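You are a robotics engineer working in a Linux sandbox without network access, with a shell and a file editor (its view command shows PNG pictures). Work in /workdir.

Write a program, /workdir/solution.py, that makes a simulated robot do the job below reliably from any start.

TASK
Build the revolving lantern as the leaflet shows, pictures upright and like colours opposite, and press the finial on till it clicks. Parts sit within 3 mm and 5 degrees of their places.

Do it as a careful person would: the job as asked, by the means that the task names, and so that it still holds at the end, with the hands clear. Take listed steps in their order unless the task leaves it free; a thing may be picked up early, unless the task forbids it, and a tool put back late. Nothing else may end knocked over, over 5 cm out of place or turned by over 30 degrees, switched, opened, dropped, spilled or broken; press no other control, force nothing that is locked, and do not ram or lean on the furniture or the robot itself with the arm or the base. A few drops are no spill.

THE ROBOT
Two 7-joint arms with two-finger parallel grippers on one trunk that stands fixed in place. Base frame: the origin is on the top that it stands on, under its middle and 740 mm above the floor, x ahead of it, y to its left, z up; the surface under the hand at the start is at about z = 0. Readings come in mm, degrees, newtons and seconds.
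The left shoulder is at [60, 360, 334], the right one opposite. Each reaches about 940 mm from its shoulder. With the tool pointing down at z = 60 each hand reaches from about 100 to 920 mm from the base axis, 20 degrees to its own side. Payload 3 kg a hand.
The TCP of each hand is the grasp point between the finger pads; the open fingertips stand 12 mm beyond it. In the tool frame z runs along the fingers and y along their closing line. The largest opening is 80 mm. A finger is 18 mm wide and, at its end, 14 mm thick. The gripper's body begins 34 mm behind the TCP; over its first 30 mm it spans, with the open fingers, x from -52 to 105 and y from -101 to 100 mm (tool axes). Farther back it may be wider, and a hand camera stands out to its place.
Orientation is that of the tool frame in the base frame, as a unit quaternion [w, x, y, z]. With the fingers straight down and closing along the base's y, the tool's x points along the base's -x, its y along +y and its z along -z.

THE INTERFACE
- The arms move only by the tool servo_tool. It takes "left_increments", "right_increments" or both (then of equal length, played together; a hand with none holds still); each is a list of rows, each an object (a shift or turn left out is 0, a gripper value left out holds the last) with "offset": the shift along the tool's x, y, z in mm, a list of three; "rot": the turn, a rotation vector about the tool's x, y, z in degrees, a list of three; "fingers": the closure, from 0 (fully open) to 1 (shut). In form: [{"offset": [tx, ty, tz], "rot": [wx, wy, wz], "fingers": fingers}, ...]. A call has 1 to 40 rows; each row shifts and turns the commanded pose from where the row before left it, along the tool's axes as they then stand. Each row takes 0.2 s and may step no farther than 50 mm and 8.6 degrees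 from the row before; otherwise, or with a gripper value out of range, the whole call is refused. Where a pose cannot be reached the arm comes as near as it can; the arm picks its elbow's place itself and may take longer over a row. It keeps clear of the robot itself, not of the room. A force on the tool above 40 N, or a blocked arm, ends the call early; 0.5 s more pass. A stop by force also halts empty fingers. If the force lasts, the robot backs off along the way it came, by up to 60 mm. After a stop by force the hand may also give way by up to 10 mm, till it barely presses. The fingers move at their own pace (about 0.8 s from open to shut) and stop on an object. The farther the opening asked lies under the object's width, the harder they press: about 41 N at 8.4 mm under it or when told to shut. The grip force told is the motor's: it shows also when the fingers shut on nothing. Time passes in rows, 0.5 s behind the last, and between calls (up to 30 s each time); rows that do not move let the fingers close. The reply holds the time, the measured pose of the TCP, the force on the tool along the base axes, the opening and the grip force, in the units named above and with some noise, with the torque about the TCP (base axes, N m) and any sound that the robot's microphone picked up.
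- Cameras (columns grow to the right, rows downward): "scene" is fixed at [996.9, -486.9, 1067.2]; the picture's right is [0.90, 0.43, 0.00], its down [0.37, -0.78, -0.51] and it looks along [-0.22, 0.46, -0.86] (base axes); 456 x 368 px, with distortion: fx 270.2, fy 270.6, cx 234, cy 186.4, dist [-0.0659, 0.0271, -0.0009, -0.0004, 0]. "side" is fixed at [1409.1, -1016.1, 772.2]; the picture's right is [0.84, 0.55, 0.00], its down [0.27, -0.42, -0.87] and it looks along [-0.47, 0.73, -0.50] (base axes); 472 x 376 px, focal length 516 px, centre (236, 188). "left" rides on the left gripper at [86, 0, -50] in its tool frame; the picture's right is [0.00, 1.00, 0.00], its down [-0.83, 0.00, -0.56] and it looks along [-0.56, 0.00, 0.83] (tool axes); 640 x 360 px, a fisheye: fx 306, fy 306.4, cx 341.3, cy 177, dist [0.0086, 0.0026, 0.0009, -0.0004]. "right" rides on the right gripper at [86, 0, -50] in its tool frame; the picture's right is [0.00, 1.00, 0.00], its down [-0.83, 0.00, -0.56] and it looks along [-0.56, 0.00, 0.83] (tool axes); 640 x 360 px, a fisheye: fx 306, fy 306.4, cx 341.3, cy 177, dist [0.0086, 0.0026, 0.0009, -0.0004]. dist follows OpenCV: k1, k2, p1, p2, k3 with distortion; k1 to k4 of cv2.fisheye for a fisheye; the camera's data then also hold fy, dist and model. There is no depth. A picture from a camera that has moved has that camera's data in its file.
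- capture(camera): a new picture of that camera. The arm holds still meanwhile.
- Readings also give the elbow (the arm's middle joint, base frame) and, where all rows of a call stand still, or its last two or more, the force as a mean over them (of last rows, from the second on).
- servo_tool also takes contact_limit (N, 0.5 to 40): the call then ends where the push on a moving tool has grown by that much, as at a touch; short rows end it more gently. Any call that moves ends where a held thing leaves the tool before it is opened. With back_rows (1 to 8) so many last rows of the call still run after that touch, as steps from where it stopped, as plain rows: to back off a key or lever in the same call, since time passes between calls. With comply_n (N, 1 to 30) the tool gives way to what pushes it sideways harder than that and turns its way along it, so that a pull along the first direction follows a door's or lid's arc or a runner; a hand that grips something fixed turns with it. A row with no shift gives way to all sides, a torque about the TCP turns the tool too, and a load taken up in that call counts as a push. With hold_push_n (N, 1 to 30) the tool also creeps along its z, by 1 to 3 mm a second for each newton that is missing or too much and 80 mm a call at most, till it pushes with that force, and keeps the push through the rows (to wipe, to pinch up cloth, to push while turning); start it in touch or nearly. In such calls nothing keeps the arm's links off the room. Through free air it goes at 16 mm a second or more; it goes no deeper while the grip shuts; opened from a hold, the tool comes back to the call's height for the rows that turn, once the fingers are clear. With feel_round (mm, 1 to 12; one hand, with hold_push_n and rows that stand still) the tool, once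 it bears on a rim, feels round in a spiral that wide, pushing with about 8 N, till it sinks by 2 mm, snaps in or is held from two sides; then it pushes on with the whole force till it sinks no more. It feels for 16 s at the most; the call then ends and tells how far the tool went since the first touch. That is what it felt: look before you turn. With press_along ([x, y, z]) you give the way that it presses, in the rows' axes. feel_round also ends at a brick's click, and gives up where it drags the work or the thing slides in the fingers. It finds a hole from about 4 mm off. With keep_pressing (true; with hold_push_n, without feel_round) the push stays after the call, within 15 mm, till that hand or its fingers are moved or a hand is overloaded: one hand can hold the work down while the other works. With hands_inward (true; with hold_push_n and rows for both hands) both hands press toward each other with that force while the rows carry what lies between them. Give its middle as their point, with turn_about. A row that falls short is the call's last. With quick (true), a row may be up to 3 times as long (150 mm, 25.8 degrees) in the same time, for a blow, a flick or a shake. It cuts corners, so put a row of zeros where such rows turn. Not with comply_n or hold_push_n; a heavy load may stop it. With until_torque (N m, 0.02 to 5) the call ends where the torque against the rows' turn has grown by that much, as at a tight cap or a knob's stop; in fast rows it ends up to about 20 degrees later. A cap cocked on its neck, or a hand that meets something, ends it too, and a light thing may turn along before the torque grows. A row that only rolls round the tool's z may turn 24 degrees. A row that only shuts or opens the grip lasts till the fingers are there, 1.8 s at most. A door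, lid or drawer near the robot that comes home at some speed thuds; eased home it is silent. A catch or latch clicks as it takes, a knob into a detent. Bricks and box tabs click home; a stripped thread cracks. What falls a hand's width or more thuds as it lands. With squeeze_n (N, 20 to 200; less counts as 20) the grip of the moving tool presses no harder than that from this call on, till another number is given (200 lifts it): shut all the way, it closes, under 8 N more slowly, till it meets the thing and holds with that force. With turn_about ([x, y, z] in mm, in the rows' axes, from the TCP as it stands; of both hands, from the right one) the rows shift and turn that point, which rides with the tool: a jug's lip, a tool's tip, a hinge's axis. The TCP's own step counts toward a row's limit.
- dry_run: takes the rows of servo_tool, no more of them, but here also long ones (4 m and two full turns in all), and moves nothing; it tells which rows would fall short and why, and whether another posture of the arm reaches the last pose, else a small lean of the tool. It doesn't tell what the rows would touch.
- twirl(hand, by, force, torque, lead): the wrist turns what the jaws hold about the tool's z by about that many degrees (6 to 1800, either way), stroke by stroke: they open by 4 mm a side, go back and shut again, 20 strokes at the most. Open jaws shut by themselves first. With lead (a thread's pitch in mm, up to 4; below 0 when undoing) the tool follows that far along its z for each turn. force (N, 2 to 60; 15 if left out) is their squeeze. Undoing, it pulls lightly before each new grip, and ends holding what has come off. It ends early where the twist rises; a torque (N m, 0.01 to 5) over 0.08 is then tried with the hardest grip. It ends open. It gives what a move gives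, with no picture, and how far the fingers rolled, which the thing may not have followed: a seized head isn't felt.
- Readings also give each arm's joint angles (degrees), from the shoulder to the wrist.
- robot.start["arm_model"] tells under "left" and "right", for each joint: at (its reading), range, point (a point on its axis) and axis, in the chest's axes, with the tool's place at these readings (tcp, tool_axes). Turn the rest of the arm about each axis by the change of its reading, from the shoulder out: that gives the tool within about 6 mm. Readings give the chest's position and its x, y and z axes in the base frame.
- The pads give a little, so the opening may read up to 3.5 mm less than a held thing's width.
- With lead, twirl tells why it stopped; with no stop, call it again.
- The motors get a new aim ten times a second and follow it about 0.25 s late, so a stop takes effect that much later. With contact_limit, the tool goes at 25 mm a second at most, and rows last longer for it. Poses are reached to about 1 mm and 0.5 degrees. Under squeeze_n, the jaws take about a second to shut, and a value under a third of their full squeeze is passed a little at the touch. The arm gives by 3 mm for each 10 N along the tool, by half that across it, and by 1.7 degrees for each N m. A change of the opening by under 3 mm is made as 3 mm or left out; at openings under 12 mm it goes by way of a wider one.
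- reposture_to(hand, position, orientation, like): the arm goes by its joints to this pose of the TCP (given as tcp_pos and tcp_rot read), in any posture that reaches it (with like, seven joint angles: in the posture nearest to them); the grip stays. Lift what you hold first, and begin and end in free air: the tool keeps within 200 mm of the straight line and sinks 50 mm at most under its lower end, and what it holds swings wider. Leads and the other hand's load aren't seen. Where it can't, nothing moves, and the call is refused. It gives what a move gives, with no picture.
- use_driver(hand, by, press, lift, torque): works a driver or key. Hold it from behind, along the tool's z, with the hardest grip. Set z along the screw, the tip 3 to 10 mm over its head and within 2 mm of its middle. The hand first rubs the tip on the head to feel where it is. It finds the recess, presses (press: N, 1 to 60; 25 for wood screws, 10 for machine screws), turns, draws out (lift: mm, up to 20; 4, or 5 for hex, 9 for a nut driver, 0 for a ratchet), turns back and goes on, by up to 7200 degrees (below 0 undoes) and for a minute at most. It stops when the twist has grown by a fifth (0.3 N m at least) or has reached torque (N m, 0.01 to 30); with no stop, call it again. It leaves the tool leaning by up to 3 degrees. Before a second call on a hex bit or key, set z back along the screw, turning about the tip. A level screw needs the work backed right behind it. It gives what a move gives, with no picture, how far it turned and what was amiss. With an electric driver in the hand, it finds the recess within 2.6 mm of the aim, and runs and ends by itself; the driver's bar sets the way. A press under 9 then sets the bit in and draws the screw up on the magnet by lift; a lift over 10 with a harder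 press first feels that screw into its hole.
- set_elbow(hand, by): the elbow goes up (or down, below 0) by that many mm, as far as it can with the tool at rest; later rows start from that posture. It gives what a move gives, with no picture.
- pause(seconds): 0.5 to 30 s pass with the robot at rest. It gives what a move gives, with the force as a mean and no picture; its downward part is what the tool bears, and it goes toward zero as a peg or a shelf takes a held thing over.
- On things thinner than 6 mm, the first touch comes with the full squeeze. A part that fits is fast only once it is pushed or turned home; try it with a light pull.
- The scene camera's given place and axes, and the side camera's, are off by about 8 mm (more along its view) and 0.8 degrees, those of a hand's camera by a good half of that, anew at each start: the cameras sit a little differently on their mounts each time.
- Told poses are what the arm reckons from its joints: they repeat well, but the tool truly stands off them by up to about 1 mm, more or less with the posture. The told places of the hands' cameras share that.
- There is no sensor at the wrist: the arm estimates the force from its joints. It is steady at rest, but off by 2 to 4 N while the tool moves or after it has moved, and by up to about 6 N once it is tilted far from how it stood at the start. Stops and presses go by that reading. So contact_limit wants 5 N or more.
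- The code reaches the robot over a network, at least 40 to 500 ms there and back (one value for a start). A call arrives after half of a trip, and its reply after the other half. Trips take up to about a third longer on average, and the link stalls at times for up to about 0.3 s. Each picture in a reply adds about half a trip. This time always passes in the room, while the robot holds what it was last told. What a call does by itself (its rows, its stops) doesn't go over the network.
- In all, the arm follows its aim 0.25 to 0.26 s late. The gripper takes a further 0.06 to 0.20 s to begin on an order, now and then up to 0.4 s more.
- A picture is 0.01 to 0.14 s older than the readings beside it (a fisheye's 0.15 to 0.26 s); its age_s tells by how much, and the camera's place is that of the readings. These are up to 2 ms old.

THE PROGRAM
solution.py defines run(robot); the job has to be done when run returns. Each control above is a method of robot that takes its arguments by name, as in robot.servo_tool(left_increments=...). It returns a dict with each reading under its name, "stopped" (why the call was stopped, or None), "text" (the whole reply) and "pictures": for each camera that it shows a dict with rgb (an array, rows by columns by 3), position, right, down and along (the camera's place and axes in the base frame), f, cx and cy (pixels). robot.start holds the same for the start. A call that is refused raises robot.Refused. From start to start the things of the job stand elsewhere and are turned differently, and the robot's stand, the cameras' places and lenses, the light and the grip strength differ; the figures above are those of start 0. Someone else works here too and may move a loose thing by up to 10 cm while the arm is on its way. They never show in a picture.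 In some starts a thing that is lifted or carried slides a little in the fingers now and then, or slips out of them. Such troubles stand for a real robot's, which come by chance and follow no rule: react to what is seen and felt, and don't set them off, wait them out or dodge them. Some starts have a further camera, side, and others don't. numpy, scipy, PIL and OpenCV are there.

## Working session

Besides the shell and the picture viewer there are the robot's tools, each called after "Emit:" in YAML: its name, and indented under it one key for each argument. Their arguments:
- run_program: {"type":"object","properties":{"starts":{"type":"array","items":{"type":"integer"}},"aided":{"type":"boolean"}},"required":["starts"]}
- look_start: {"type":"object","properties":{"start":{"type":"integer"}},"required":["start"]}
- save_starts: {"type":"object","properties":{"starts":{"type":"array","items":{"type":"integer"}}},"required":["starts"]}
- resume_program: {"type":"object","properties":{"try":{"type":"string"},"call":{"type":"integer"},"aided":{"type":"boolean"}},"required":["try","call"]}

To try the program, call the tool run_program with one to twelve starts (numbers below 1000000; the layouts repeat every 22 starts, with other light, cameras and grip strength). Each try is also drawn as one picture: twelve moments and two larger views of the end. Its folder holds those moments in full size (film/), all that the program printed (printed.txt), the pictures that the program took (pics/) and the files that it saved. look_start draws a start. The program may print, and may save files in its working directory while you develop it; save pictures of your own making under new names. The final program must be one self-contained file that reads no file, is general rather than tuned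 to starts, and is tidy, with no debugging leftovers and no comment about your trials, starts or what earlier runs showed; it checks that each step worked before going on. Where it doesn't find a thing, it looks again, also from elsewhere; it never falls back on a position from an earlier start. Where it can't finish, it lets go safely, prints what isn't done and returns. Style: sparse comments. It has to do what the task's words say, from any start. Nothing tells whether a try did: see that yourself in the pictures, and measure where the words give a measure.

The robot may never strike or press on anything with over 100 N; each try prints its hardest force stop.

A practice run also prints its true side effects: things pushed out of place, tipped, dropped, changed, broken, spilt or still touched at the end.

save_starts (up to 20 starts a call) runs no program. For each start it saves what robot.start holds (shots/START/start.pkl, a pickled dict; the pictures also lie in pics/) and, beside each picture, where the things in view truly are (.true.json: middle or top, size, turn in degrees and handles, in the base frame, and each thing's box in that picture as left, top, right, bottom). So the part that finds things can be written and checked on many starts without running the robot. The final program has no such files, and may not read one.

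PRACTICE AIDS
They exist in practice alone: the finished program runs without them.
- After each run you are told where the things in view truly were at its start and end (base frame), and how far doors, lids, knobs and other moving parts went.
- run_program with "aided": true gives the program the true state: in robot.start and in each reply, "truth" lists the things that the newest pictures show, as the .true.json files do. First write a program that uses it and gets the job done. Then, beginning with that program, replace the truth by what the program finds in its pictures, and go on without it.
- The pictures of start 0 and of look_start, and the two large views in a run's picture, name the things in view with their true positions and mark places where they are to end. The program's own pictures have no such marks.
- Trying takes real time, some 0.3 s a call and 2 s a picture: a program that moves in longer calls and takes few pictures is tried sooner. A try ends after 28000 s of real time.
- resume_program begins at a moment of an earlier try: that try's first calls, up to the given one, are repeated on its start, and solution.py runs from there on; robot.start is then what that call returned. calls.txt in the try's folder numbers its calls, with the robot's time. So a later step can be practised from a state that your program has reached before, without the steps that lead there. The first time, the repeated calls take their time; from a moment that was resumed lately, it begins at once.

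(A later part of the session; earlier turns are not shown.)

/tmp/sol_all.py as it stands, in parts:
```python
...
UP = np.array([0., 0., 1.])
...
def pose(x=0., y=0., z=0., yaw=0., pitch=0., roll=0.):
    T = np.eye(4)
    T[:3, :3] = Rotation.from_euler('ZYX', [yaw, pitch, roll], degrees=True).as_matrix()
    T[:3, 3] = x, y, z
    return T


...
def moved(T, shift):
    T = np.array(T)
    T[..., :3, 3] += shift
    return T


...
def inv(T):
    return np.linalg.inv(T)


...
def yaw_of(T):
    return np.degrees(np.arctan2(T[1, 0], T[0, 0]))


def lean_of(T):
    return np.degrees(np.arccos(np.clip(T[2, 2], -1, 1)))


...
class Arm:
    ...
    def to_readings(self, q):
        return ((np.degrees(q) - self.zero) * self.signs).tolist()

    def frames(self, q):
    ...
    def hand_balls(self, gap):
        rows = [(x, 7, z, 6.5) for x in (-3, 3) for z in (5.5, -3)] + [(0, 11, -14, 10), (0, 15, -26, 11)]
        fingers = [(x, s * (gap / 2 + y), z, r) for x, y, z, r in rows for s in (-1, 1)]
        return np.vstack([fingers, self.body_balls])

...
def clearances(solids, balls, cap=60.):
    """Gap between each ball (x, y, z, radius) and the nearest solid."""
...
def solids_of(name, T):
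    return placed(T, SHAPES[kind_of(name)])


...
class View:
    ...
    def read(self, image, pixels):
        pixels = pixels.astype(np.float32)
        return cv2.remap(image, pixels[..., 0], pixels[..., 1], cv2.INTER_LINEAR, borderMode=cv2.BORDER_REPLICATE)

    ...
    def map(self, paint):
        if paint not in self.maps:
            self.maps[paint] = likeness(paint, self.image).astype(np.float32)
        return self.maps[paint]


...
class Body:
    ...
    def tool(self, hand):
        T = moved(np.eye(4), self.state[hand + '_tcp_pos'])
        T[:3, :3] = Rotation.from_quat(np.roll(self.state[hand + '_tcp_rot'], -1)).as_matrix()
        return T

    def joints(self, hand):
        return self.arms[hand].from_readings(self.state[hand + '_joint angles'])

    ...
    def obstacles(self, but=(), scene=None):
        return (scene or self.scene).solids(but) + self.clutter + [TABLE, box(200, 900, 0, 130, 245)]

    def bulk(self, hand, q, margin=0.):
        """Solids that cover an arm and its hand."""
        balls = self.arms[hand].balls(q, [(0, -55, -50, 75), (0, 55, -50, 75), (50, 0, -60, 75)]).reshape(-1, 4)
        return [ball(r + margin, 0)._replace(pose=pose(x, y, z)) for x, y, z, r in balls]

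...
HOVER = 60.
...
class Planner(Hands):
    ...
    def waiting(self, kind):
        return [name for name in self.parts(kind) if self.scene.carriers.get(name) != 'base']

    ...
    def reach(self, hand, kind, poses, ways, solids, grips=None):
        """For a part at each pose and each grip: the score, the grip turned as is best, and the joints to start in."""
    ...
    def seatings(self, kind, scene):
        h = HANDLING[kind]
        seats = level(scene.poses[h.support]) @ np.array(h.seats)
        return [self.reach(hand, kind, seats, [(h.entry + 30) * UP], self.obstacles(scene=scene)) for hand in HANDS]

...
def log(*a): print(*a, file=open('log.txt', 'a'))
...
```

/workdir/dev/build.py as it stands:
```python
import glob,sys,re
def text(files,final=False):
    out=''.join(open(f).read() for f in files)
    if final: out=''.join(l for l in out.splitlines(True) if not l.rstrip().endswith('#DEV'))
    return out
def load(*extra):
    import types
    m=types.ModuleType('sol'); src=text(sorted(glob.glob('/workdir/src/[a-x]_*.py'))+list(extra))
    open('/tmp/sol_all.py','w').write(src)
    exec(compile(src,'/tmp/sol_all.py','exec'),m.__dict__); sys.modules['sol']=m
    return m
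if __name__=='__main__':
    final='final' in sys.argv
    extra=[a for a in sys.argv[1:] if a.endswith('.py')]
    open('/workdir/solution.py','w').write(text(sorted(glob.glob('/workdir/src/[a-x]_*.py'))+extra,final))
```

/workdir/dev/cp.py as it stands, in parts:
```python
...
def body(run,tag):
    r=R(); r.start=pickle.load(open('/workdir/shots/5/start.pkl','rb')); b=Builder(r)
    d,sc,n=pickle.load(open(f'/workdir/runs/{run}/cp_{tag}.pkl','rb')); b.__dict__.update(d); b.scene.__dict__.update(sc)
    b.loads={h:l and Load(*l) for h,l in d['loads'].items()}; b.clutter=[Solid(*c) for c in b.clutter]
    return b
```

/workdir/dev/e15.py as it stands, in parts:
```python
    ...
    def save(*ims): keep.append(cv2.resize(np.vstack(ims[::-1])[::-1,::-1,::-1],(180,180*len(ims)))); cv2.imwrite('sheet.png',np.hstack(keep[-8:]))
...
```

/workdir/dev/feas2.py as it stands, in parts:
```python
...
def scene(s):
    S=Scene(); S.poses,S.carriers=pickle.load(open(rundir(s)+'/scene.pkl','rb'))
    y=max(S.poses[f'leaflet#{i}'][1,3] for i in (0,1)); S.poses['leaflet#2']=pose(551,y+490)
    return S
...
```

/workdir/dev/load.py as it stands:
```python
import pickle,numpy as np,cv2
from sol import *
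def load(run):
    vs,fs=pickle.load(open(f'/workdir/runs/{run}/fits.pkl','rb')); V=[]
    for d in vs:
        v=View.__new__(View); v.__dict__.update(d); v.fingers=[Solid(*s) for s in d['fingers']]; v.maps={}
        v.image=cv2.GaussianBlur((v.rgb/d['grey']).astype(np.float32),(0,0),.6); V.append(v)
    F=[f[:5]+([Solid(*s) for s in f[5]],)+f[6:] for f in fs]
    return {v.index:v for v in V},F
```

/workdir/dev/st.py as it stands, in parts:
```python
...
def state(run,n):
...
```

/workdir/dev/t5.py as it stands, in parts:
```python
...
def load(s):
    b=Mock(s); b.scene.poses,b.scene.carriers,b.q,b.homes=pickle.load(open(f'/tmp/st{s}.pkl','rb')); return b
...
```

```bash
cd /workdir/dev; cat t15.py st.py cp.py; grep -n "def solids" -A12 ../src/g_scene.py; diff <(sed -n '/def travel/,/def swing/p' ../runs/026_start36/solution.py) <(sed -n '/def travel/,/def swing/p' ../src/i_body.py)
```

```text
from cp import *
from st import state
R='020_start29'; b=body(R,'post2'); arm=b.arms['left']; b.state=state(R,263)
plans=b.assign('post',b.scene,b.seatings('post',b.scene)); p=[p for p in plans if p.grasp.name=='post#2'][0]
print(p.score,p.seat,np.round(arm.to_readings(p.start)),arm.frames(p.start)[0,7,:3,3].round())
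b.scene.poses.pop('post#2'); b.state=state(R,279); ih=inv(p.grasp.grip)
balls=np.vstack([arm.hand_balls(16),cover(solids_of('post',ih))]); solids=b.obstacles()+b.bulk('right',b.joints('right'))
for m in (25,12,4):
    legs=route(arm,b.joints('left'),p.start,balls,solids,m)
    print(m,legs and [(np.round(arm.to_readings(q)),arm.frames(q)[0,7,:3,3].round()) for q in legs])
print(np.round(arm.to_readings(b.joints('left'))))
import re,ast
def state(run,n):
    t=open(f'/workdir/runs/{run}/text.txt').read(); m=re.search(rf'^{n} (time_s.*?)^stops so far|^{n} (time_s.*?)^\d+ time_s',t,re.S|re.M); d={}
    for l in (m.group(1) or m.group(2)).split('\n'):
        if ': ' in l:
            k,v=l.split(': ',1)
            try: d.setdefault(k,ast.literal_eval(v))
            except Exception: pass
    return d
import build,sys,pickle
if 'sol' not in sys.modules: build.load('/workdir/dev/hooks.py')
from sol import *
import sol
class R: pass
def body(run,tag):
    r=R(); r.start=pickle.load(open('/workdir/shots/5/start.pkl','rb')); b=Builder(r)
    d,sc,n=pickle.load(open(f'/workdir/runs/{run}/cp_{tag}.pkl','rb')); b.__dict__.update(d); b.scene.__dict__.update(sc)
    b.loads={h:l and Load(*l) for h,l in d['loads'].items()}; b.clutter=[Solid(*c) for c in b.clutter]
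    return b
36:    def solids(self, but=()):
37-        return [s for name, T in self.poses.items() if name not in but for s in solids_of(name, T)]
38-
39-    def move(self, name, T):
40-        if name not in self.poses:
41-            for rider, seat in SEATS.get(name, {}).items():
42-                self.poses[rider], self.carriers[rider] = seat, name
43-        change = T @ inv(self.poses.get(name, np.eye(4)))
44-        self.poses.update({rider: change @ self.poses[rider] for rider in self.riders(name)})
45-        self.poses[name] = T
46-
47-    def measure(self, name, views, start=None, reaches=(8, 4, 2)):
48-        kind, T = kind_of(name), self.poses[name] if start is None else start
```

```bash
cd /workdir/dev; python -c "
from PIL import Image
a=[Image.open('/workdir/runs/026_start36/pics/%s.png'%n) for n in ('186_left','187_right')]
im=Image.new('RGB',(1280,360)); im.paste(a[0],(0,0)); im.paste(a[1],(640,0)); im.save('/workdir/view/v.png')"
```

```text
(no output)
```

View /workdir/view/v.png

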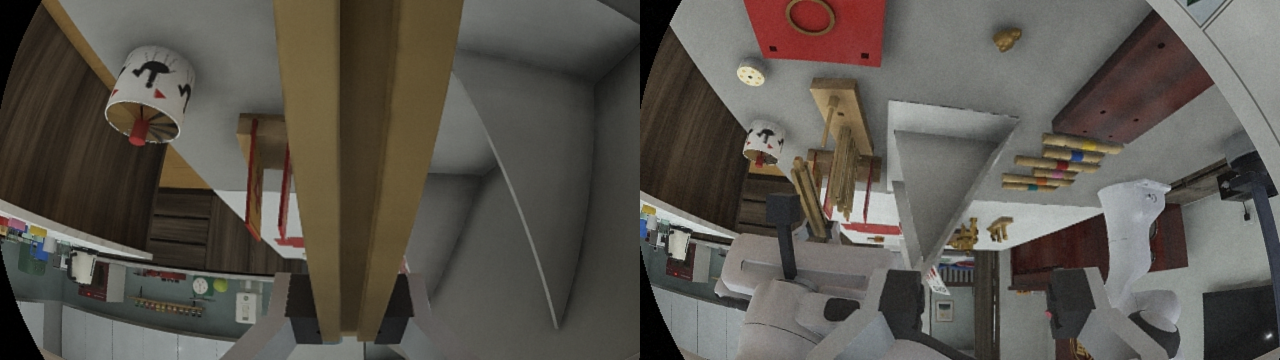

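```bash
cd /workdir/dev; cat > t40.py <<'E'
from cp import *
from st import state
R='026_start36'; b=body(R,'survey'); arm=b.arms['left']
b.state=state(R,91); ih=inv(b.tool('left'))@b.scene.poses.pop('post#0'); print(ih.round(2))
b.state=state(R,86); goal=b.joints('left'); print(np.round(arm.to_readings(goal)))
b.state=state(R,112); start=b.joints('left'); print(np.round(arm.to_readings(start)))
shapes=[solids_of('post',moved(ih,-sag*b.tool('left')[2,:3])) for sag in (0,14)]
balls=np.vstack([arm.hand_balls(16),*map(cover,shapes)]); solids=b.obstacles()+b.bulk('right',b.joints('right'))
print('ends',clearances(solids,arm.balls(np.array([start,goal]),balls),40).min(1))
for q in np.linspace(start,goal,21):
    print(arm.frames(q)[0,7,:3,3].round(), clearances(solids,arm.balls(q,balls),40).min().round(1), clearances(b.obstacles(),arm.balls(q,balls),40).min().round(1), clearances(b.bulk('right',b.joints('right')),arm.balls(q,balls),400).min().round(1))
E
python t40.py
```

```text
[[-0.82  0.   -0.57 65.25]
 [ 0.    1.   -0.   -0.21]
 [ 0.57 -0.   -0.82 92.02]
 [ 0.    0.    0.    1.  ]]
[ 59.  71. -62.  60.  24.  86. 106.]
[ -12.  -16.   -1.  120.   -0.   76. -103.]
ends [ 40.   -71.65]
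[521. 469. 440.] 40.0 40.0 391.2
[540. 466. 428.] 40.0 40.0 386.5
[558. 462. 414.] 40.0 40.0 379.9
[576. 456. 399.] 40.0 40.0 371.5
[594. 450. 383.] 40.0 40.0 361.4
[611. 443. 366.] 40.0 40.0 349.6
[626. 435. 349.] 28.8 28.8 336.2
[642. 425. 332.] 10.9 10.9 321.2
[656. 414. 316.] -6.5 -6.5 304.6
[669. 402. 300.] -9.3 -9.3 279.2
[682. 388. 284.] -8.6 -8.6 250.5
[694. 372. 270.] -7.5 -7.5 220.3
[705. 354. 257.] -5.0 -5.0 188.4
[715. 334. 245.] 3.8 3.8 155.1
[723. 311. 235.] 16.9 16.9 120.6
[731. 285. 225.] 28.4 28.4 85.5
[736. 257. 215.] 10.1 10.1 51.3
[740. 225. 207.] 2.1 2.1 21.3
[740. 190. 198.] -10.3 -10.3 1.4
[738. 153. 189.] -33.2 -13.4 -33.2
[732. 112. 179.] -71.7 16.7 -71.7
```

```bash
cd /workdir; grep -n -E "^PLANS|^JOB|^DRAG|^TROUBLE|ROUTE . *(12|4) |^==|^SCENE" runs/026_start42/log.txt | cut -c1-700 | sed -n '1p;20,70p'; grep -n -E "ROUTE (left|right) (12|4) " runs/026_start42/log.txt
```

```text
73:== survey call 55 t 74.9
706:JOB post#2 left 1 0.92 tilt 5
806:== post1 call 323 t 448.1
807:PLANS [('post#3', 'l', 3, 0.7)]
808:JOB post#3 left 3 0.7 tilt -20
915:== post0 call 366 t 506.0
916:PLANS [('panel#0', 'l', 0, 0.94), ('panel#1', 'l', 1, 0.91), ('panel#2', 'l', 2, 0.7), ('panel#3', 'r', 3, 0.0)]
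917:DRAG panel stand panel#1 left [31.  6. -0.] 0.216 0.001 0.96
976:PLANS [('panel#0', 'r', 2, 0.0), ('panel#1', 'r', 3, 0.0), ('panel#2', 'l', 0, 0.94), ('panel#3', 'l', 1, 0.6)]
977:JOB panel#3 left 1 0.6 tilt -5
1085:== panel3 call 413 t 589.2
1086:PLANS [('panel#0', 'r', 2, 0.0), ('panel#1', 'r', 3, 0.0), ('panel#2', 'l', 0, 0.92)]
1087:JOB panel#2 left 0 0.92 tilt 0
1199:== panel2 call 447 t 646.0
1200:PLANS [('panel#0', 'r', 2, 0.0), ('panel#1', 'r', 3, 0.0)]
1201:TROUBLE the panel is out of reach
1204:PLANS [('panel#0', 'r', 2, 0.0), ('panel#1', 'r', 3, 0.0)]
1205:TROUBLE the panel is out of reach
1208:PLANS [('panel#0', 'r', 2, 0.0), ('panel#1', 'r', 3, 0.0)]
1209:TROUBLE the panel is out of reach
1212:PLANS [('panel#0', 'r', 2, 0.0), ('panel#1', 'r', 3, 0.0)]
1213:TROUBLE the panel is out of reach
1216:PLANS [('panel#0', 'r', 2, 0.0), ('panel#1', 'r', 3, 0.0)]
1217:TROUBLE the panel is out of reach
1220:PLANS [('panel#0', 'r', 2, 0.0), ('panel#1', 'r', 3, 0.0)]
1221:TROUBLE the panel is out of reach
119:ROUTE right 4 2
```

```bash
cd /workdir; cat src/g_scene.py; cat /tmp/mockall.txt
```

```text
# ---------------------------------------------------------------- the scene

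FINIAL_REST = pose(z=10.5, pitch=109) @ pose(z=-9.5)
ON_TABLE = np.array([6, 6, 0, 0, 0, 6.])
# How far a part that rests somewhere may be off its assumed pose (shifts, then turns).
PLAY = {'frame': [6, 6, 3, 5, 5, 6], 'light': [6, 6, 0, 0, 0, 0], 'drum': [6, 6, 0, 0, 0, 0],
        'finial': [6, 6, 0, 0, 0, 20], 'post': [.3, .3, 0, 1, 1, 1], 'spindle': [.3, .3, 0, 1, 1, 0],
        'panel': [1.5, .8, 0, 2, 0, .7], 'leaflet': [10, 20, 0, 0, 0, 2]}
# Where a measurement from close by starts: what holds parts may have turned, and panels lean in their slots.
STARTS = {'panel': [pose(y=y, roll=lean) for y, lean in grid((0, -4, 4), (0, -2.5, 2.5, -5, 5))],
          **dict.fromkeys(('panel stand', 'post stand', 'base'),
                          [pose(y=y, yaw=turn) for y, turn in ((0, 0), (0, -6), (0, 6), (-4, 0), (4, 0))])}
LOOSE = ('base', 'frame', 'roof', 'post stand', 'panel stand', 'drum', 'light', 'finial')
SEATS = {'post stand': {'spindle': pose(-80, 0, 6), **{f'post#{i}': pose(x, 0, 7) for i, x in enumerate(POST_SLOTS)}},
         'panel stand': {f'panel#{i}': pose(0, y, 8) for i, y in enumerate(PANEL_SLOTS)}}
TABLE = box(1500, 1500, -50, 0)
FOUND = .25


class Scene:
    """The poses of all known things by name, and what each stands in or is built on."""

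    def __init__(self):
        self.poses, self.carriers = {}, {}

    def copy(self):
        scene = Scene()
        scene.poses, scene.carriers = dict(self.poses), dict(self.carriers)
        return scene

    def riders(self, name):
        return [rider for rider, carrier in self.carriers.items() if carrier == name]

    def solids(self, but=()):
        return [s for name, T in self.poses.items() if name not in but for s in solids_of(name, T)]

    def move(self, name, T):
        if name not in self.poses:
            for rider, seat in SEATS.get(name, {}).items():
                self.poses[rider], self.carriers[rider] = seat, name
        change = T @ inv(self.poses.get(name, np.eye(4)))
        self.poses.update({rider: change @ self.poses[rider] for rider in self.riders(name)})
        self.poses[name] = T

    def measure(self, name, views, start=None, reaches=(8, 4, 2)):
        kind, T = kind_of(name), self.poses[name] if start is None else start
        pivot = T @ inv(FINIAL_REST) if kind == 'finial' else T
        views = [v for v in views if np.linalg.norm(v.project(T[:3, 3]) - v.centre) < 400]
        if not views:
            return T, 0.
        return fit(views, LOOKS[kind], T, PLAY.get(kind, ON_TABLE), self.solids([name]), pivot, reaches)

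    def pinpoint(self, name, views, start):
        offsets = STARTS.get(kind_of(name), [np.eye(4)])
        return max((self.measure(name, views, start @ offset) for offset in offsets), key=lambda f: f[1])

    def find_leaflets(self, views):
        found = [self.measure('leaflet', views, T @ pose(yaw=facing), (12, 6, 3))
                 for _, T in Maps(views, [], (440, 720)).find('leaflet', 8) for facing in (0, 180)]
        kept = []
        for T, share in sorted(found, key=lambda f: -f[1]):
            if share > .42 and all(abs(T[1, 3] - other[1, 3]) > 420 for other in kept):
                kept.append(T)
        self.poses.update({f'leaflet#{i}': T for i, T in enumerate(kept)})
        return len(kept)

    def find(self, kind, views, maps):
        """Puts a loose part where it fits best, apart from the other things; tells how well it does."""
        best, others = (0., None), self.solids([kind] + self.riders(kind))
        for score, T in maps.find(kind, 6 if kind == 'finial' else 2):
            if score < .4 or clearances(others, np.r_[T[:2, 3], 9, 9][None])[0] < -3:
                continue
            starts = {'frame': [T @ pose(z=12), T], 'finial': [T @ FINIAL_REST, T @ pose(8, yaw=180) @ FINIAL_REST]}
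            for start in starts.get(kind, [T]):
                trial = self.copy()
                trial.move(kind, start)
                found, share = trial.measure(kind, views)
                best = max(best, (share * score, found), key=lambda b: b[0])
        if best[0] > FOUND:
            self.move(kind, best[1])
        return best[0]

    def yellowness(self, panel, views):
        points, solids = apply(self.poses[panel], grid(range(-36, 37, 6), (-2, 2), range(30, 101, 5))), self.solids()
        rgb = np.vstack([v.colours(points)[v.sees(points, solids, 1)] for v in views])
        return np.median(np.log((rgb[:, 1] + .02) / (rgb[:, 2] + .02)))
```

```bash
cd /workdir; sed -n 916,976p runs/026_start42/log.txt | cut -c1-170 | grep -v pause | awk 'NR<8 || !/fit .* panel v/ || NR%5==0'; sed -n 74p runs/026_start42/log.txt | cut -c1-900; sed -n 112,126p runs/026_start42/log.txt | cut -c1-150
```

```text
PLANS [('panel#0', 'l', 0, 0.94), ('panel#1', 'l', 1, 0.91), ('panel#2', 'l', 2, 0.7), ('panel#3', 'r', 3, 0.0)]
DRAG panel stand panel#1 left [31.  6. -0.] 0.216 0.001 0.96
ROUTE right 25 1
  [369 515.9] repos r  p[ 681.5 -376.4  353.4] F[-0.8  0.2 -0.4] M[ 0.16 -0.02 -0.18] g26.1  
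  [370 517.5] repos r  p[ 519.1 -471.5  440.3] F[-0.4  0.9  0.3] M[ 0.2   0.03 -0.01] g26.1  
  [371 518.5] servo l  p[789.5 -38.4 163.2] F[-0.9 -0.5  0.5] M[ 0.25 -0.09  0.3 ] g14.8  
ROUTE left 25 2
  [372 519.5] repos l  p[801.3 -30.1 215.7] F[ 1.4 -3.  -1.7] M[ 0.35 -0.06  0.3 ] g14.8  
  [373 521.0] repos l  p[830.5 206.  189.8] F[-0.4  0.7 -0.8] M[ 0.06 -0.1   0.2 ] g14.8  
  [374 522.5] repos l  p[782.2 426.9 167.5] F[ 0.9  0.  -0.2] M[0.16 0.03 0.26] g14.8  
  view 87 left
  fit 442 panel stand v[87] share 0.81 d[ 0.33  0.29 -0.    0.   -0.   -0.  ] at [763.92 422.76  -0.  ] yaw 100.7 lean 0.0
  fit 443 panel stand v[87] share 0.81 d[ 0.3   0.32 -0.    0.   -0.    5.99] at [763.92 422.76  -0.  ] yaw 100.7 lean 0.0
  fit 444 panel stand v[87] share 0.81 d[ 0.34  0.27 -0.    0.   -0.   -5.98] at [763.92 422.74  -0.  ] yaw 100.7 lean 0.0
  fit 445 panel stand v[87] share 0.81 d[ 0.34  4.27 -0.    0.   -0.    0.01] at [763.95 422.78  -0.  ] yaw 100.7 lean 0.0
  fit 446 panel stand v[87] share 0.81 d[ 0.33 -3.66 -0.    0.   -0.    0.01] at [763.88 422.75  -0.  ] yaw 100.7 lean 0.0
  fit 450 panel v[87] share 0.17 d[-0.44 -0.76 -0.    2.57 -0.   -0.48] at [782.88 425.9    8.07] yaw 100.2 lean 2.4
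  fit 455 panel v[87] share 0.45 d[ 0.01  0.19 -0.    4.99  0.    1.38] at [785.8  426.91   7.98] yaw 102.1 lean 0.1
  fit 460 panel v[87] share 0.00 d[-0.  0. -0.  0.  0. -0.] at [778.12 425.45   8.  ] yaw 100.7 lean 5.0
  [377 525.8] servo l  p[786.4 426.8 136.7] F[ 1.5 -0.9  0.1] M[-0.02  0.18  0.33] g14.8  
  [378 527.6] servo l {'contact_limit': 8} p[786.4 426.7 107.3] F[ 1.6 -1.7  2. ] M[0.06 0.12 0.09] g14.8  
  [379 528.6] servo l  p[786.3 426.8 107.3] F[ 1.3 -1.7  1.8] M[0.06 0.14 0.09] g3.9  
  [380 531.0] servo l {'contact_limit': 10} p[817.7 432.6 107.4] F[-2.4 -0.3 -0.6] M[ 0.   -0.14  0.14] g3.9  
  [381 531.9] servo l  p[817.7 432.6 107.3] F[-2.1 -0.1 -0.8] M[ 0.01 -0.17  0.15] g14.8  
  [382 533.7] servo l  p[817.7 432.3 166.6] F[-0.8 -0.5 -0.7] M[ 0.1  -0.11  0.02] g14.8  
  view 88 left
  fit 462 panel stand v[88] share 0.86 d[-0.51  0.53 -0.    0.   -0.   -0.3 ] at [794.85 427.96  -0.  ] yaw 100.4 lean 0.0
  fit 463 panel stand v[88] share 0.88 d[-0.56  0.46 -0.    0.   -0.    5.68] at [794.86 427.96  -0.  ] yaw 100.4 lean 0.0
  fit 464 panel stand v[88] share 0.86 d[-0.44  0.57 -0.    0.   -0.   -6.28] at [794.85 427.97  -0.  ] yaw 100.4 lean 0.0
  fit 465 panel stand v[88] share 0.86 d[-0.5   4.51 -0.    0.   -0.   -0.3 ] at [794.87 427.97  -0.  ] yaw 100.4 lean 0.0
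  fit 466 panel stand v[88] share 0.86 d[-0.5  -3.45 -0.    0.   -0.   -0.3 ] at [794.83 427.96  -0.  ] yaw 100.4 lean 0.0
  fit 468 panel v[88] share 0.16 d[-0.4  -0.35  0.    3.31 -0.   -0.22] at [813.47 430.96   8.02] yaw 100.2 lean 0.8
  fit 473 panel v[88] share 0.06 d[-0.34  0.04  0.   -0.12 -0.    0.03] at [817.01 431.67   8.  ] yaw 100.4 lean 2.6
  fit 478 panel v[88] share 0.00 d[-0.04 -0.    0.   -0.   -0.   -0.  ] at [809.13 430.53   8.  ] yaw 100.4 lean 2.5
PLANS [('panel#0', 'r', 2, 0.0), ('panel#1', 'r', 3, 0.0), ('panel#2', 'l', 0, 0.94), ('panel#3', 'l', 1, 0.6)]
SCENE {'leaflet#0': ([548.6, -371.6, 0.0], np.float64(-2.4)), 'leaflet#1': ([559.5, 380.0, 0.0], np.float64(-180.0)), 'base': ([738.8, 14.5, -0.0], np.float64(-0.4)), 'frame': ([842.4, -396.0, 6.8], np.float64(0.8)), 'roof': ([754.3, -188.0, -0.0], np.float64(5.5)), 'spindle': ([709.3, 139.3, 6.0], np.float64(66.0)), 'post#0': ([725.5, 175.8, 7.0], np.float64(66.0)), 'post#1': ([741.8, 212.4, 7.0], np.float64(66.0)), 'post#2': ([758.0, 248.9, 7.0], np.float64(66.0)), 'post#3': ([774.3, 285.5, 7.0], np.float64(66.0)), 'post stand': ([741.8, 212.4, -0.0], np.float64(66.0)), 'panel#0': ([818.8, 432.8, 8.0], np.float64(100.7)), 'panel#1': ([782.4, 425.9, 8.0], np.float64(100.7)), 'panel#2': ([746.1, 419.1, 8.0], np.float64(100.7)), 'panel#3': ([709.7, 412.2, 8.0], np.float64(100.7)), 'panel stand': ([764.3, 422.5, -0.0], np.float64(100.7)), 'drum': ([888.7, 97.0, 0.0], np.float64(-0.0)), 'li
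  [80 136.1] repos r  p[ 519.4 -470.   440.3] F[ 1.3 -0.6 -0.2] M[ 0.32  0.03 -0.17] g16.0  
ROUTE left 25 1
  [81 138.9] repos l  p[789.9 111.6 340.2] F[-2.6  0.8 -1.6] M[-0.12 -0.35  0.3 ] g80.0  
  [82 139.9] pause l  p[789.8 110.9 340.2] F[-2.  -0.4 -0.9] M[ 0.04 -0.25  0.34] g80.0  
  view 15 left
  fit 6 light v[13, 14, 15] share 0.08 d[-14.48   2.14   0.    -0.    -0.     0.  ] at [724.39  16.77  18.  ] yaw -0.4 lean 0.0
  fit 7 light v[13, 14, 15] share 0.84 d[-0.23  0.31 -0.   -0.    0.   -0.  ] at [840.84 -12.06  -0.  ] yaw -0.0 lean 0.0
ROUTE right 4 2
  [84 146.3] repos r  p[ 740.5 -217.9  344.1] F[ 0.  -1.1 -0.7] M[ 0.27  0.   -0.01] g16.0  
  [85 148.1] repos r  p[778.4  42.5 158.9] F[-0.7  1.  -0.4] M[ 0.01 -0.24 -0.09] g16.0  
  [86 149.1] repos r  p[725.4 176.3 180.2] F[ 0.4 -0.4  1.3] M[-0.08  0.05 -0.27] g16.0  
NOTE witness 0.41 [-60.52 225.86 135.  ]
ROUTE left 25 2
  [87 151.4] repos l  p[779.1 196.2 310.1] F[-0.6 -0.4  0.8] M[ 0.24 -0.07  0.24] g80.0  
  [88 153.7] repos l  p[757.8 275.8 280.9] F[-0.4 -0.6 -0.2] M[ 0.31 -0.13  0.37] g80.0  
```

```bash
cd /workdir/dev; cat > t41.py <<'E'
from cp import *
from st import state
R='026_start42'
for tag,c in (('post0',366),('panel2',447)):
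    b=body(R,tag); b.state=state(R,c)
    print(tag,{n:(T[:3,3].round().tolist(),round(float(yaw_of(T))),round(float(lean_of(T)),1)) for n,T in b.scene.poses.items() if 'panel' in n})
    se=b.seatings('panel',b.scene)
    print('seats',[r.scores.max(1).round(2) for r in se])
    for n in b.waiting('panel'):
        for hand in ('left',):
            r=b.reach(hand,'panel',[b.scene.poses[n]],[HOVER*UP],b.obstacles([n])); print(n,hand,r.scores.max().round(2))
            cl=b.clutter; b.clutter=[]
            r=b.reach(hand,'panel',[b.scene.poses[n]],[HOVER*UP],b.obstacles([n])); print('   no clutter',r.scores.max().round(2)); b.clutter=cl
print([ (s.pose[:3,3].round().tolist(),s.half.round().tolist()) for s in b.clutter])
E
python t41.py; cat /tmp/mockall.txt
```

```text
post0 {'panel#0': ([819.0, 433.0, 8.0], 101, 0.0), 'panel#1': ([782.0, 426.0, 8.0], 101, 0.0), 'panel#2': ([746.0, 419.0, 8.0], 101, 0.0), 'panel#3': ([710.0, 412.0, 8.0], 101, 0.0), 'panel stand': ([764.0, 422.0, -0.0], 101, 0.0)}
seats [array([0.96, 0.98, 0.97, 0.79]), array([0.99, 0.96, 0.99, 0.87])]
panel#0 left 0.97
   no clutter 0.97
panel#1 left 0.97
   no clutter 0.97
panel#2 left 0.84
   no clutter 0.84
panel#3 left 0.0
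   no clutter 0.0
panel2 {'panel#0': ([856.0, 439.0, 8.0], 100, 0.0), 'panel#1': ([819.0, 432.0, 8.0], 100, 5.3), 'panel stand': ([802.0, 429.0, -0.0], 100, 0.0), 'panel#3': ([687.0, 15.0, 18.0], 89, 0.0), 'panel#2': ([740.0, 68.0, 18.0], 179, 0.0)}
seats [array([0.94, 0.99, 0.95, 0.75]), array([0.99, 0.95, 0.99, 0.83])]
panel#0 left 0.0
   no clutter 0.0
panel#1 left 0.0
   no clutter 0.0
[([752.0, -400.0, 5.0], [10.0, 10.0, 5.0]), ([752.0, -304.0, 5.0], [10.0, 10.0, 5.0]), ([752.0, -288.0, 5.0], [10.0, 10.0, 5.0]), ([768.0, -400.0, 5.0], [10.0, 10.0, 5.0]), ([768.0, -304.0, 5.0], [10.0, 10.0, 5.0]), ([768.0, -288.0, 5.0], [10.0, 10.0, 5.0]), ([784.0, -320.0, 5.0], [10.0, 10.0, 5.0]), ([784.0, -304.0, 5.0], [10.0, 10.0, 5.0]), ([800.0, -304.0, 5.0], [10.0, 10.0, 5.0]), ([800.0, -288.0, 5.0], [10.0, 10.0, 5.0]), ([816.0, -400.0, 5.0], [10.0, 10.0, 5.0]), ([816.0, -304.0, 5.0], [10.0, 10.0, 5.0]), ([816.0, -288.0, 5.0], [10.0, 10.0, 5.0])]
```

```bash
cd /workdir; sed -n 955,1010p runs/026_start42/log.txt | grep -E "fit .* panel v" | sort -k6 -n -r | head -5 | cut -c1-170; sed -n 977,1199p runs/026_start42/log.txt | grep -E "panel stand v" | awk 'NR%5==1' | cut -c1-170;  sed -n 977,1199p runs/026_start42/log.txt | grep -E "servo" | head -24 | cut -c1-150; cd dev; python t18.py 026_start42 "820,430,70" 87 88 89 ; cat t18.py
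```

```text
  fit 492 panel v[89] share 0.96 d[-0.6  -0.15 -0.    1.75 -0.    0.19] at [744.57 418.9    8.  ] yaw 100.4 lean 1.8
  fit 496 panel v[89] share 0.95 d[-0.62  0.25 -0.   -3.03 -0.    0.2 ] at [744.18 418.81   8.02] yaw 100.4 lean 2.0
  fit 494 panel v[89] share 0.95 d[-0.63  0.05 -0.   -0.64 -0.    0.2 ] at [744.38 418.84   8.  ] yaw 100.4 lean 1.9
  fit 501 panel v[89] share 0.92 d[-0.74 -0.24  0.    0.94 -0.    0.24] at [736.82 417.35   7.98] yaw 100.5 lean 5.9
  fit 469 panel v[88] share 0.92 d[-0.36  0.45 -0.    2.76 -0.    0.02] at [812.68 430.85   8.02] yaw 100.4 lean 5.3
  fit 482 panel stand v[89] share 0.80 d[ 0.62 -0.26 -0.   -0.   -0.   -0.15] at [795.   428.61  -0.  ] yaw 100.2 lean 0.0
  fit 552 panel stand v[98] share 0.86 d[-0.58 -6.59 -0.   -0.   -0.    0.13] at [801.59 429.21  -0.  ] yaw 100.4 lean 0.0
  [385 544.8] servo l  p[817.8 432.3 166.5] F[-0.8 -0.5 -0.5] M[ 0.09 -0.12  0.03] g14.8  
  [389 549.9] servo l  p[752.1 395.1 135.9] F[-1.  -1.3 -1.9] M[ 0.03 -0.25  0.24] g14.8  
  [390 551.7] servo l {'contact_limit': 8} p[751.8 395.4 109.6] F[-1.1 -0.3  0.9] M[-0.01 -0.19  0.2 ] g14.8  
  [391 552.9] servo l  p[751.8 395.4 109.9] F[-0.2 -1.2  1.5] M[ 0.11 -0.03  0.23] g3.9  
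  [392 554.7] servo l  p[752.2 394.3 134.2] F[-1.2  1.2 -0.5] M[-0.21 -0.16  0.18] g3.9  
  [393 555.8] servo l  p[751.8 394.4 169.3] F[ 1.2 -0.3  0.5] M[0.1  0.04 0.08] g3.9  
  [401 568.8] servo l  p[685.1 -10.2 249.9] F[-0.8 -1.2  2.1] M[ 0.1  -0.07  0.36] g3.9  
  [405 572.8] servo l  p[685.3  -8.4 244.1] F[ 0.5 -0.3 -0.9] M[0.04 0.28 0.24] g3.9  
  [406 581.4] servo l {'contact_limit': 7} p[685.4  -8.9 123.6] F[0.3 0.2 1.8] M[-0.04 -0.03  0.3 ] g3.9  
  [407 582.3] servo l {'contact_limit': 7} p[685.5  -9.6 120.3] F[-1.3 -0.1  5.2] M[ 0.28 -0.03  0.29] g3.9  
  [411 586.8] servo l  p[685.5  -9.6 120. ] F[-1.   0.4  0.8] M[ 0.04 -0.05  0.27] g14.8  
  [412 588.2] servo l  p[685.   -8.6 162.4] F[ 1.5 -0.6 -2.1] M[0.09 0.03 0.08] g14.8  
  [418 602.6] servo l  p[685.2  -8.7 162.4] F[ 1.6 -0.8 -2. ] M[0.09 0.03 0.08] g14.8  
  [423 609.4] servo l  p[782.4 425.2 136.3] F[-0.4 -0.5  0.3] M[ 0.11 -0.07  0.19] g14.8  
  [424 611.9] servo l {'contact_limit': 8} p[784.2 427.  108.3] F[ 0.2  1.  -0.7] M[-0.08 -0.19  0.26] g14.8  
  [425 612.9] servo l  p[784.3 426.9 108.3] F[ 0.4  0.7 -0.7] M[-0.06 -0.17  0.27] g3.9  
  [426 614.5] servo l  p[784.2 426.8 132.8] F[ 0.2 -1.7 -0.6] M[ 0.34 -0.03  0.27] g3.9  
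  [427 615.6] servo l  p[783.7 426.9 167.6] F[ 0.8 -1.5  0.1] M[ 0.01 -0.01  0.21] g3.9  
  [435 626.7] servo l  p[739.3  67.9 249.1] F[-1.4 -1.4 -1.3] M[ 0.21 -0.2   0.21] g3.9  
  [439 630.3] servo l  p[739.4  68.4 242.5] F[ 0.6 -2.4  0.2] M[0.34 0.12 0.2 ] g3.9  
  [440 638.9] servo l {'contact_limit': 7} p[740.3  67.3 122.4] F[ 1.  -0.2  0.5] M[0.03 0.2  0.22] g3.9  
  [441 639.8] servo l {'contact_limit': 7} p[740.3  67.6 118.3] F[-1.9  0.7  4. ] M[0.08 0.09 0.16] g3.9  
  [445 643.6] servo l  p[740.2  67.3 116. ] F[ 0.6 -0.7  0.2] M[0.11 0.1  0.21] g14.8  
  [446 645.0] servo l  p[740.2  66.9 161.6] F[ 1.7 -0.4 -1.9] M[0.12 0.11 0.24] g14.8  
import build,sys
build.load()
from load import *
from meas import sheet
V,F=load(sys.argv[1]); c=np.array(eval(sys.argv[2]),float); ims=[]
for a in sys.argv[3:]:
    v=V[int(a)]; p=v.project(c); r=int(62*306/np.linalg.norm(c-v.eye))
    im=cv2.getRectSubPix(v.rgb,(2*r,2*r),tuple(map(float,p)))[::-1,::-1,::-1]
    im=np.ascontiguousarray(cv2.resize(im,(500,500),interpolation=cv2.INTER_CUBIC)); cv2.putText(im,a,(3,14),0,.5,(255,0,0),2); ims.append(im)
sheet(ims,W=1520)
```

View /workdir/view/v.png

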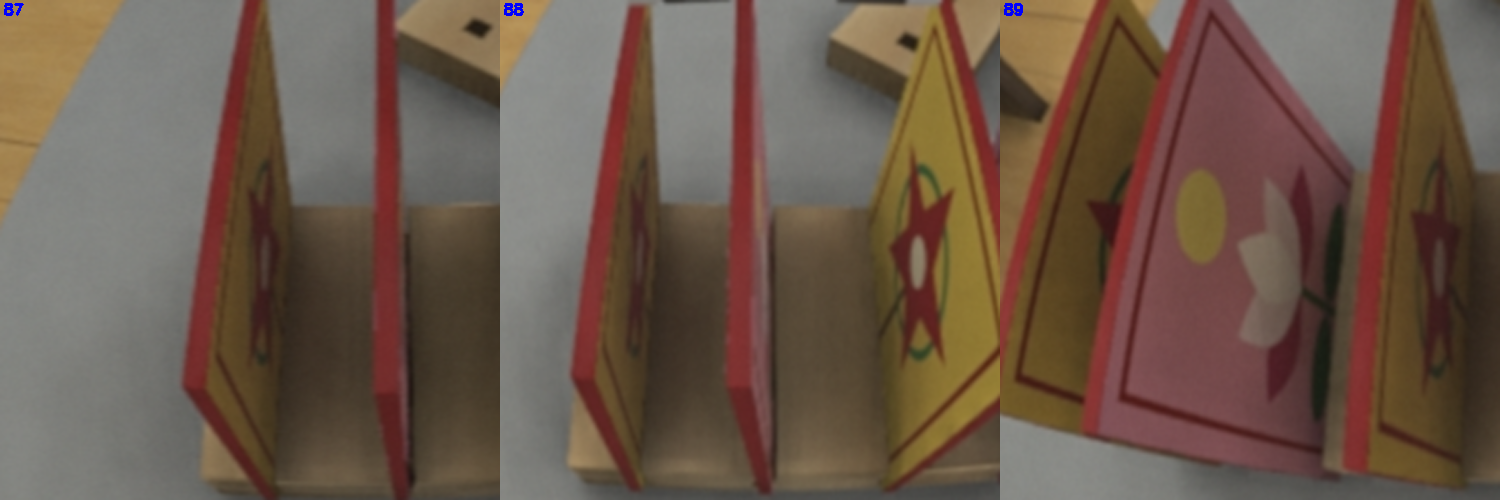

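```bash
cd /workdir/dev; python - <<'E'
import json,glob,re
f=sorted(glob.glob('/workdir/shots/20/pics/*scene*.true.json'))[0]
d=json.load(open(f))
for t in (d if isinstance(d,list) else d.get('things',d)):
    if 'panel' in str(t.get('name')): print({k:v for k,v in t.items() if k!='box'})
# best panel fits in locate across runs
import collections
for r in sorted(glob.glob('/workdir/runs/02[0-6]_*')):
    try: L=open(r+'/log.txt').read().split('\n')
    except: continue
    out=[];cur=[];st=[]
    for l in L:
        m=re.match(r'  fit \d+ panel v\[(\d+)\] share ([\d.]+) .* at \[ *([\d.-]+) +([\d.-]+) +([\d.-]+) *\] yaw \S+ lean (\S+)',l)
        if m: cur.append((float(m[2]),float(m[6])))
        else:
            if len(cur)==15: out.append('%.2f/%.1f'%max(cur))
            cur=[]
            if l.startswith('DRAG panel'): out.append('DRAG')
    if out: print(r[-12:],' '.join(out))
E
```

```text
{'name': 'yellow lantern panel', 'centre': [817.0, 433.0, 63.0], 'size': [96.0, 4.0, 109.0], 'yaw': 101.0, 'tilt': 2, 'foot_top_z': [8.0, 117.0]}
{'name': 'pink lantern panel', 'centre': [784.0, 427.0, 63.0], 'size': [96.0, 4.0, 109.0], 'yaw': 101.0, 'tilt': 2, 'foot_top_z': [8.0, 117.0]}
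{'name': 'yellow lantern panel', 'centre': [747.0, 420.0, 63.0], 'size': [96.0, 4.0, 109.0], 'yaw': 101.0, 'tilt': 2, 'foot_top_z': [8.0, 117.0]}
{'name': 'pink lantern panel', 'centre': [709.0, 413.0, 63.0], 'size': [96.0, 4.0, 109.0], 'yaw': 101.0, 'tilt': 2, 'foot_top_z': [8.0, 117.0]}
/020_start29 DRAG
/020_start32 DRAG
/020_start34 DRAG
/026_start38 DRAG 0.83/2.4 0.77/3.0 0.78/3.9 0.84/2.7 0.84/5.2 0.90/4.5
/026_start40 DRAG 0.86/2.4 0.88/2.6 0.83/3.4 0.91/5.3 0.86/5.1 0.88/0.3
/026_start42 DRAG 0.88/2.3 0.92/5.3 0.96/1.8 0.93/0.0
/026_start43 DRAG 0.87/2.3 0.80/2.9 0.95/2.0 0.87/6.1 0.90/4.6 0.92/5.3
/026_start44 DRAG 0.85/2.4 0.82/2.8 0.91/0.5 0.90/4.3 0.91/0.2 DRAG 0.90/5.3 0.90/5.1 0.92/5.5 0.92/5.4
```

```bash
cat /tmp/mockall.txt | cut -c1-400
```

```text
(no output)
```

```bash
cd /workdir/dev; python - <<'E'
import glob,re
for r in sorted(glob.glob('/workdir/runs/02[0-6]_*')):
    try: L=open(r+'/log.txt').read().split('\n')
    except: continue
    out=[];cur=[];last=None
    for l in L:
        m=re.match(r'  fit \d+ panel stand v\[(\d+)\] share ([\d.]+) .* at \[ *([\d.-]+) +([\d.-]+) +([\d.-]+) *\] yaw (\S+)',l)
        if m: cur.append((float(m[2]),float(m[3]),float(m[4]),float(m[6])))
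        else:
            if cur:
                b=max(cur); out.append('(%.0f %.0f %.0f)'%tuple(x-y for x,y in zip(b[1:],last[1:])) if last else '%.0f,%.0f'%b[1:3]); last=b
            cur=[]
            if l.startswith('DRAG panel'): out.append('DRAG')
            if l.startswith('JOB panel'): out.append('J'+l[10]+'t'+l.split()[-1])
            if l.startswith('TROUBLE') and 'panel' in l and 'out of reach' not in l: out.append(l[8:])
    if out: print(r[-12:],' '.join(out))
E
cat /tmp/mockall.txt | cut -c1-400; ls /tmp/mock*.txt -lt | head -3
```

```text
/020_start28 J3t-5 796,455 J0t5 (2 0 0) J1t0 (0 0 -0) J2t0 (-0 -0 0)
/020_start29 DRAG 817,311 (-15 1 0) J0t0 (-0 -1 -0) J3t15 (-1 -0 1) J2t0 (0 1 0) J1t0 (-0 -1 0)
/020_start32 DRAG 819,439 (-13 -3 -0) J0t-10 (-0 -0 0) J3t0 (-2 -1 0) J2t0 (2 0 -0) J1t0 (-1 -0 -0)
/020_start34 DRAG 772,428 (22 -4 -0) J3t25 (0 1 0) J0t-10 (-4 -1 0) the panel could not be reached
/026_start38 DRAG 771,417 (24 4 -0) J3t-5 (-0 1 0) J0t5 (1 -1 0) J1t0 (-1 -0 -0) J2t0 (1 0 -0)
/026_start40 DRAG 773,411 (22 -7 0) J0t20 (-0 -1 -0) J3t10 (1 -0 -1) J2t5 (0 -1 0) J1t0 (-0 0 0)
/026_start42 DRAG 764,423 (31 5 -0) J3t-5 (0 1 -0) J2t0 (7 1 0)
/026_start43 DRAG 776,396 (23 -2 -0) J0t-10 (-0 0 0) J3t20 (0 0 -0) J2t0 (-1 -0 1) J1t0 (-1 0 0)
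/026_start44 DRAG 758,430 (39 6 -0) J2t-25 (4 0 0) J0t-20 (4 0 -1) the panel could not be reached J3t-5 (-0 -0 -0) DRAG (0 -0 0) (-55 -9 0) J0t20 (0 0 -0) J1t5 (-0 -0 0)
-rw-r--r-- 1 agent agent 4041 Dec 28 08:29 /tmp/mock6.txt
-rw-r--r-- 1 agent agent 3677 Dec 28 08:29 /tmp/mock5.txt
-rw-r--r-- 1 agent agent 4232 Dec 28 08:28 /tmp/mock4.txt
```

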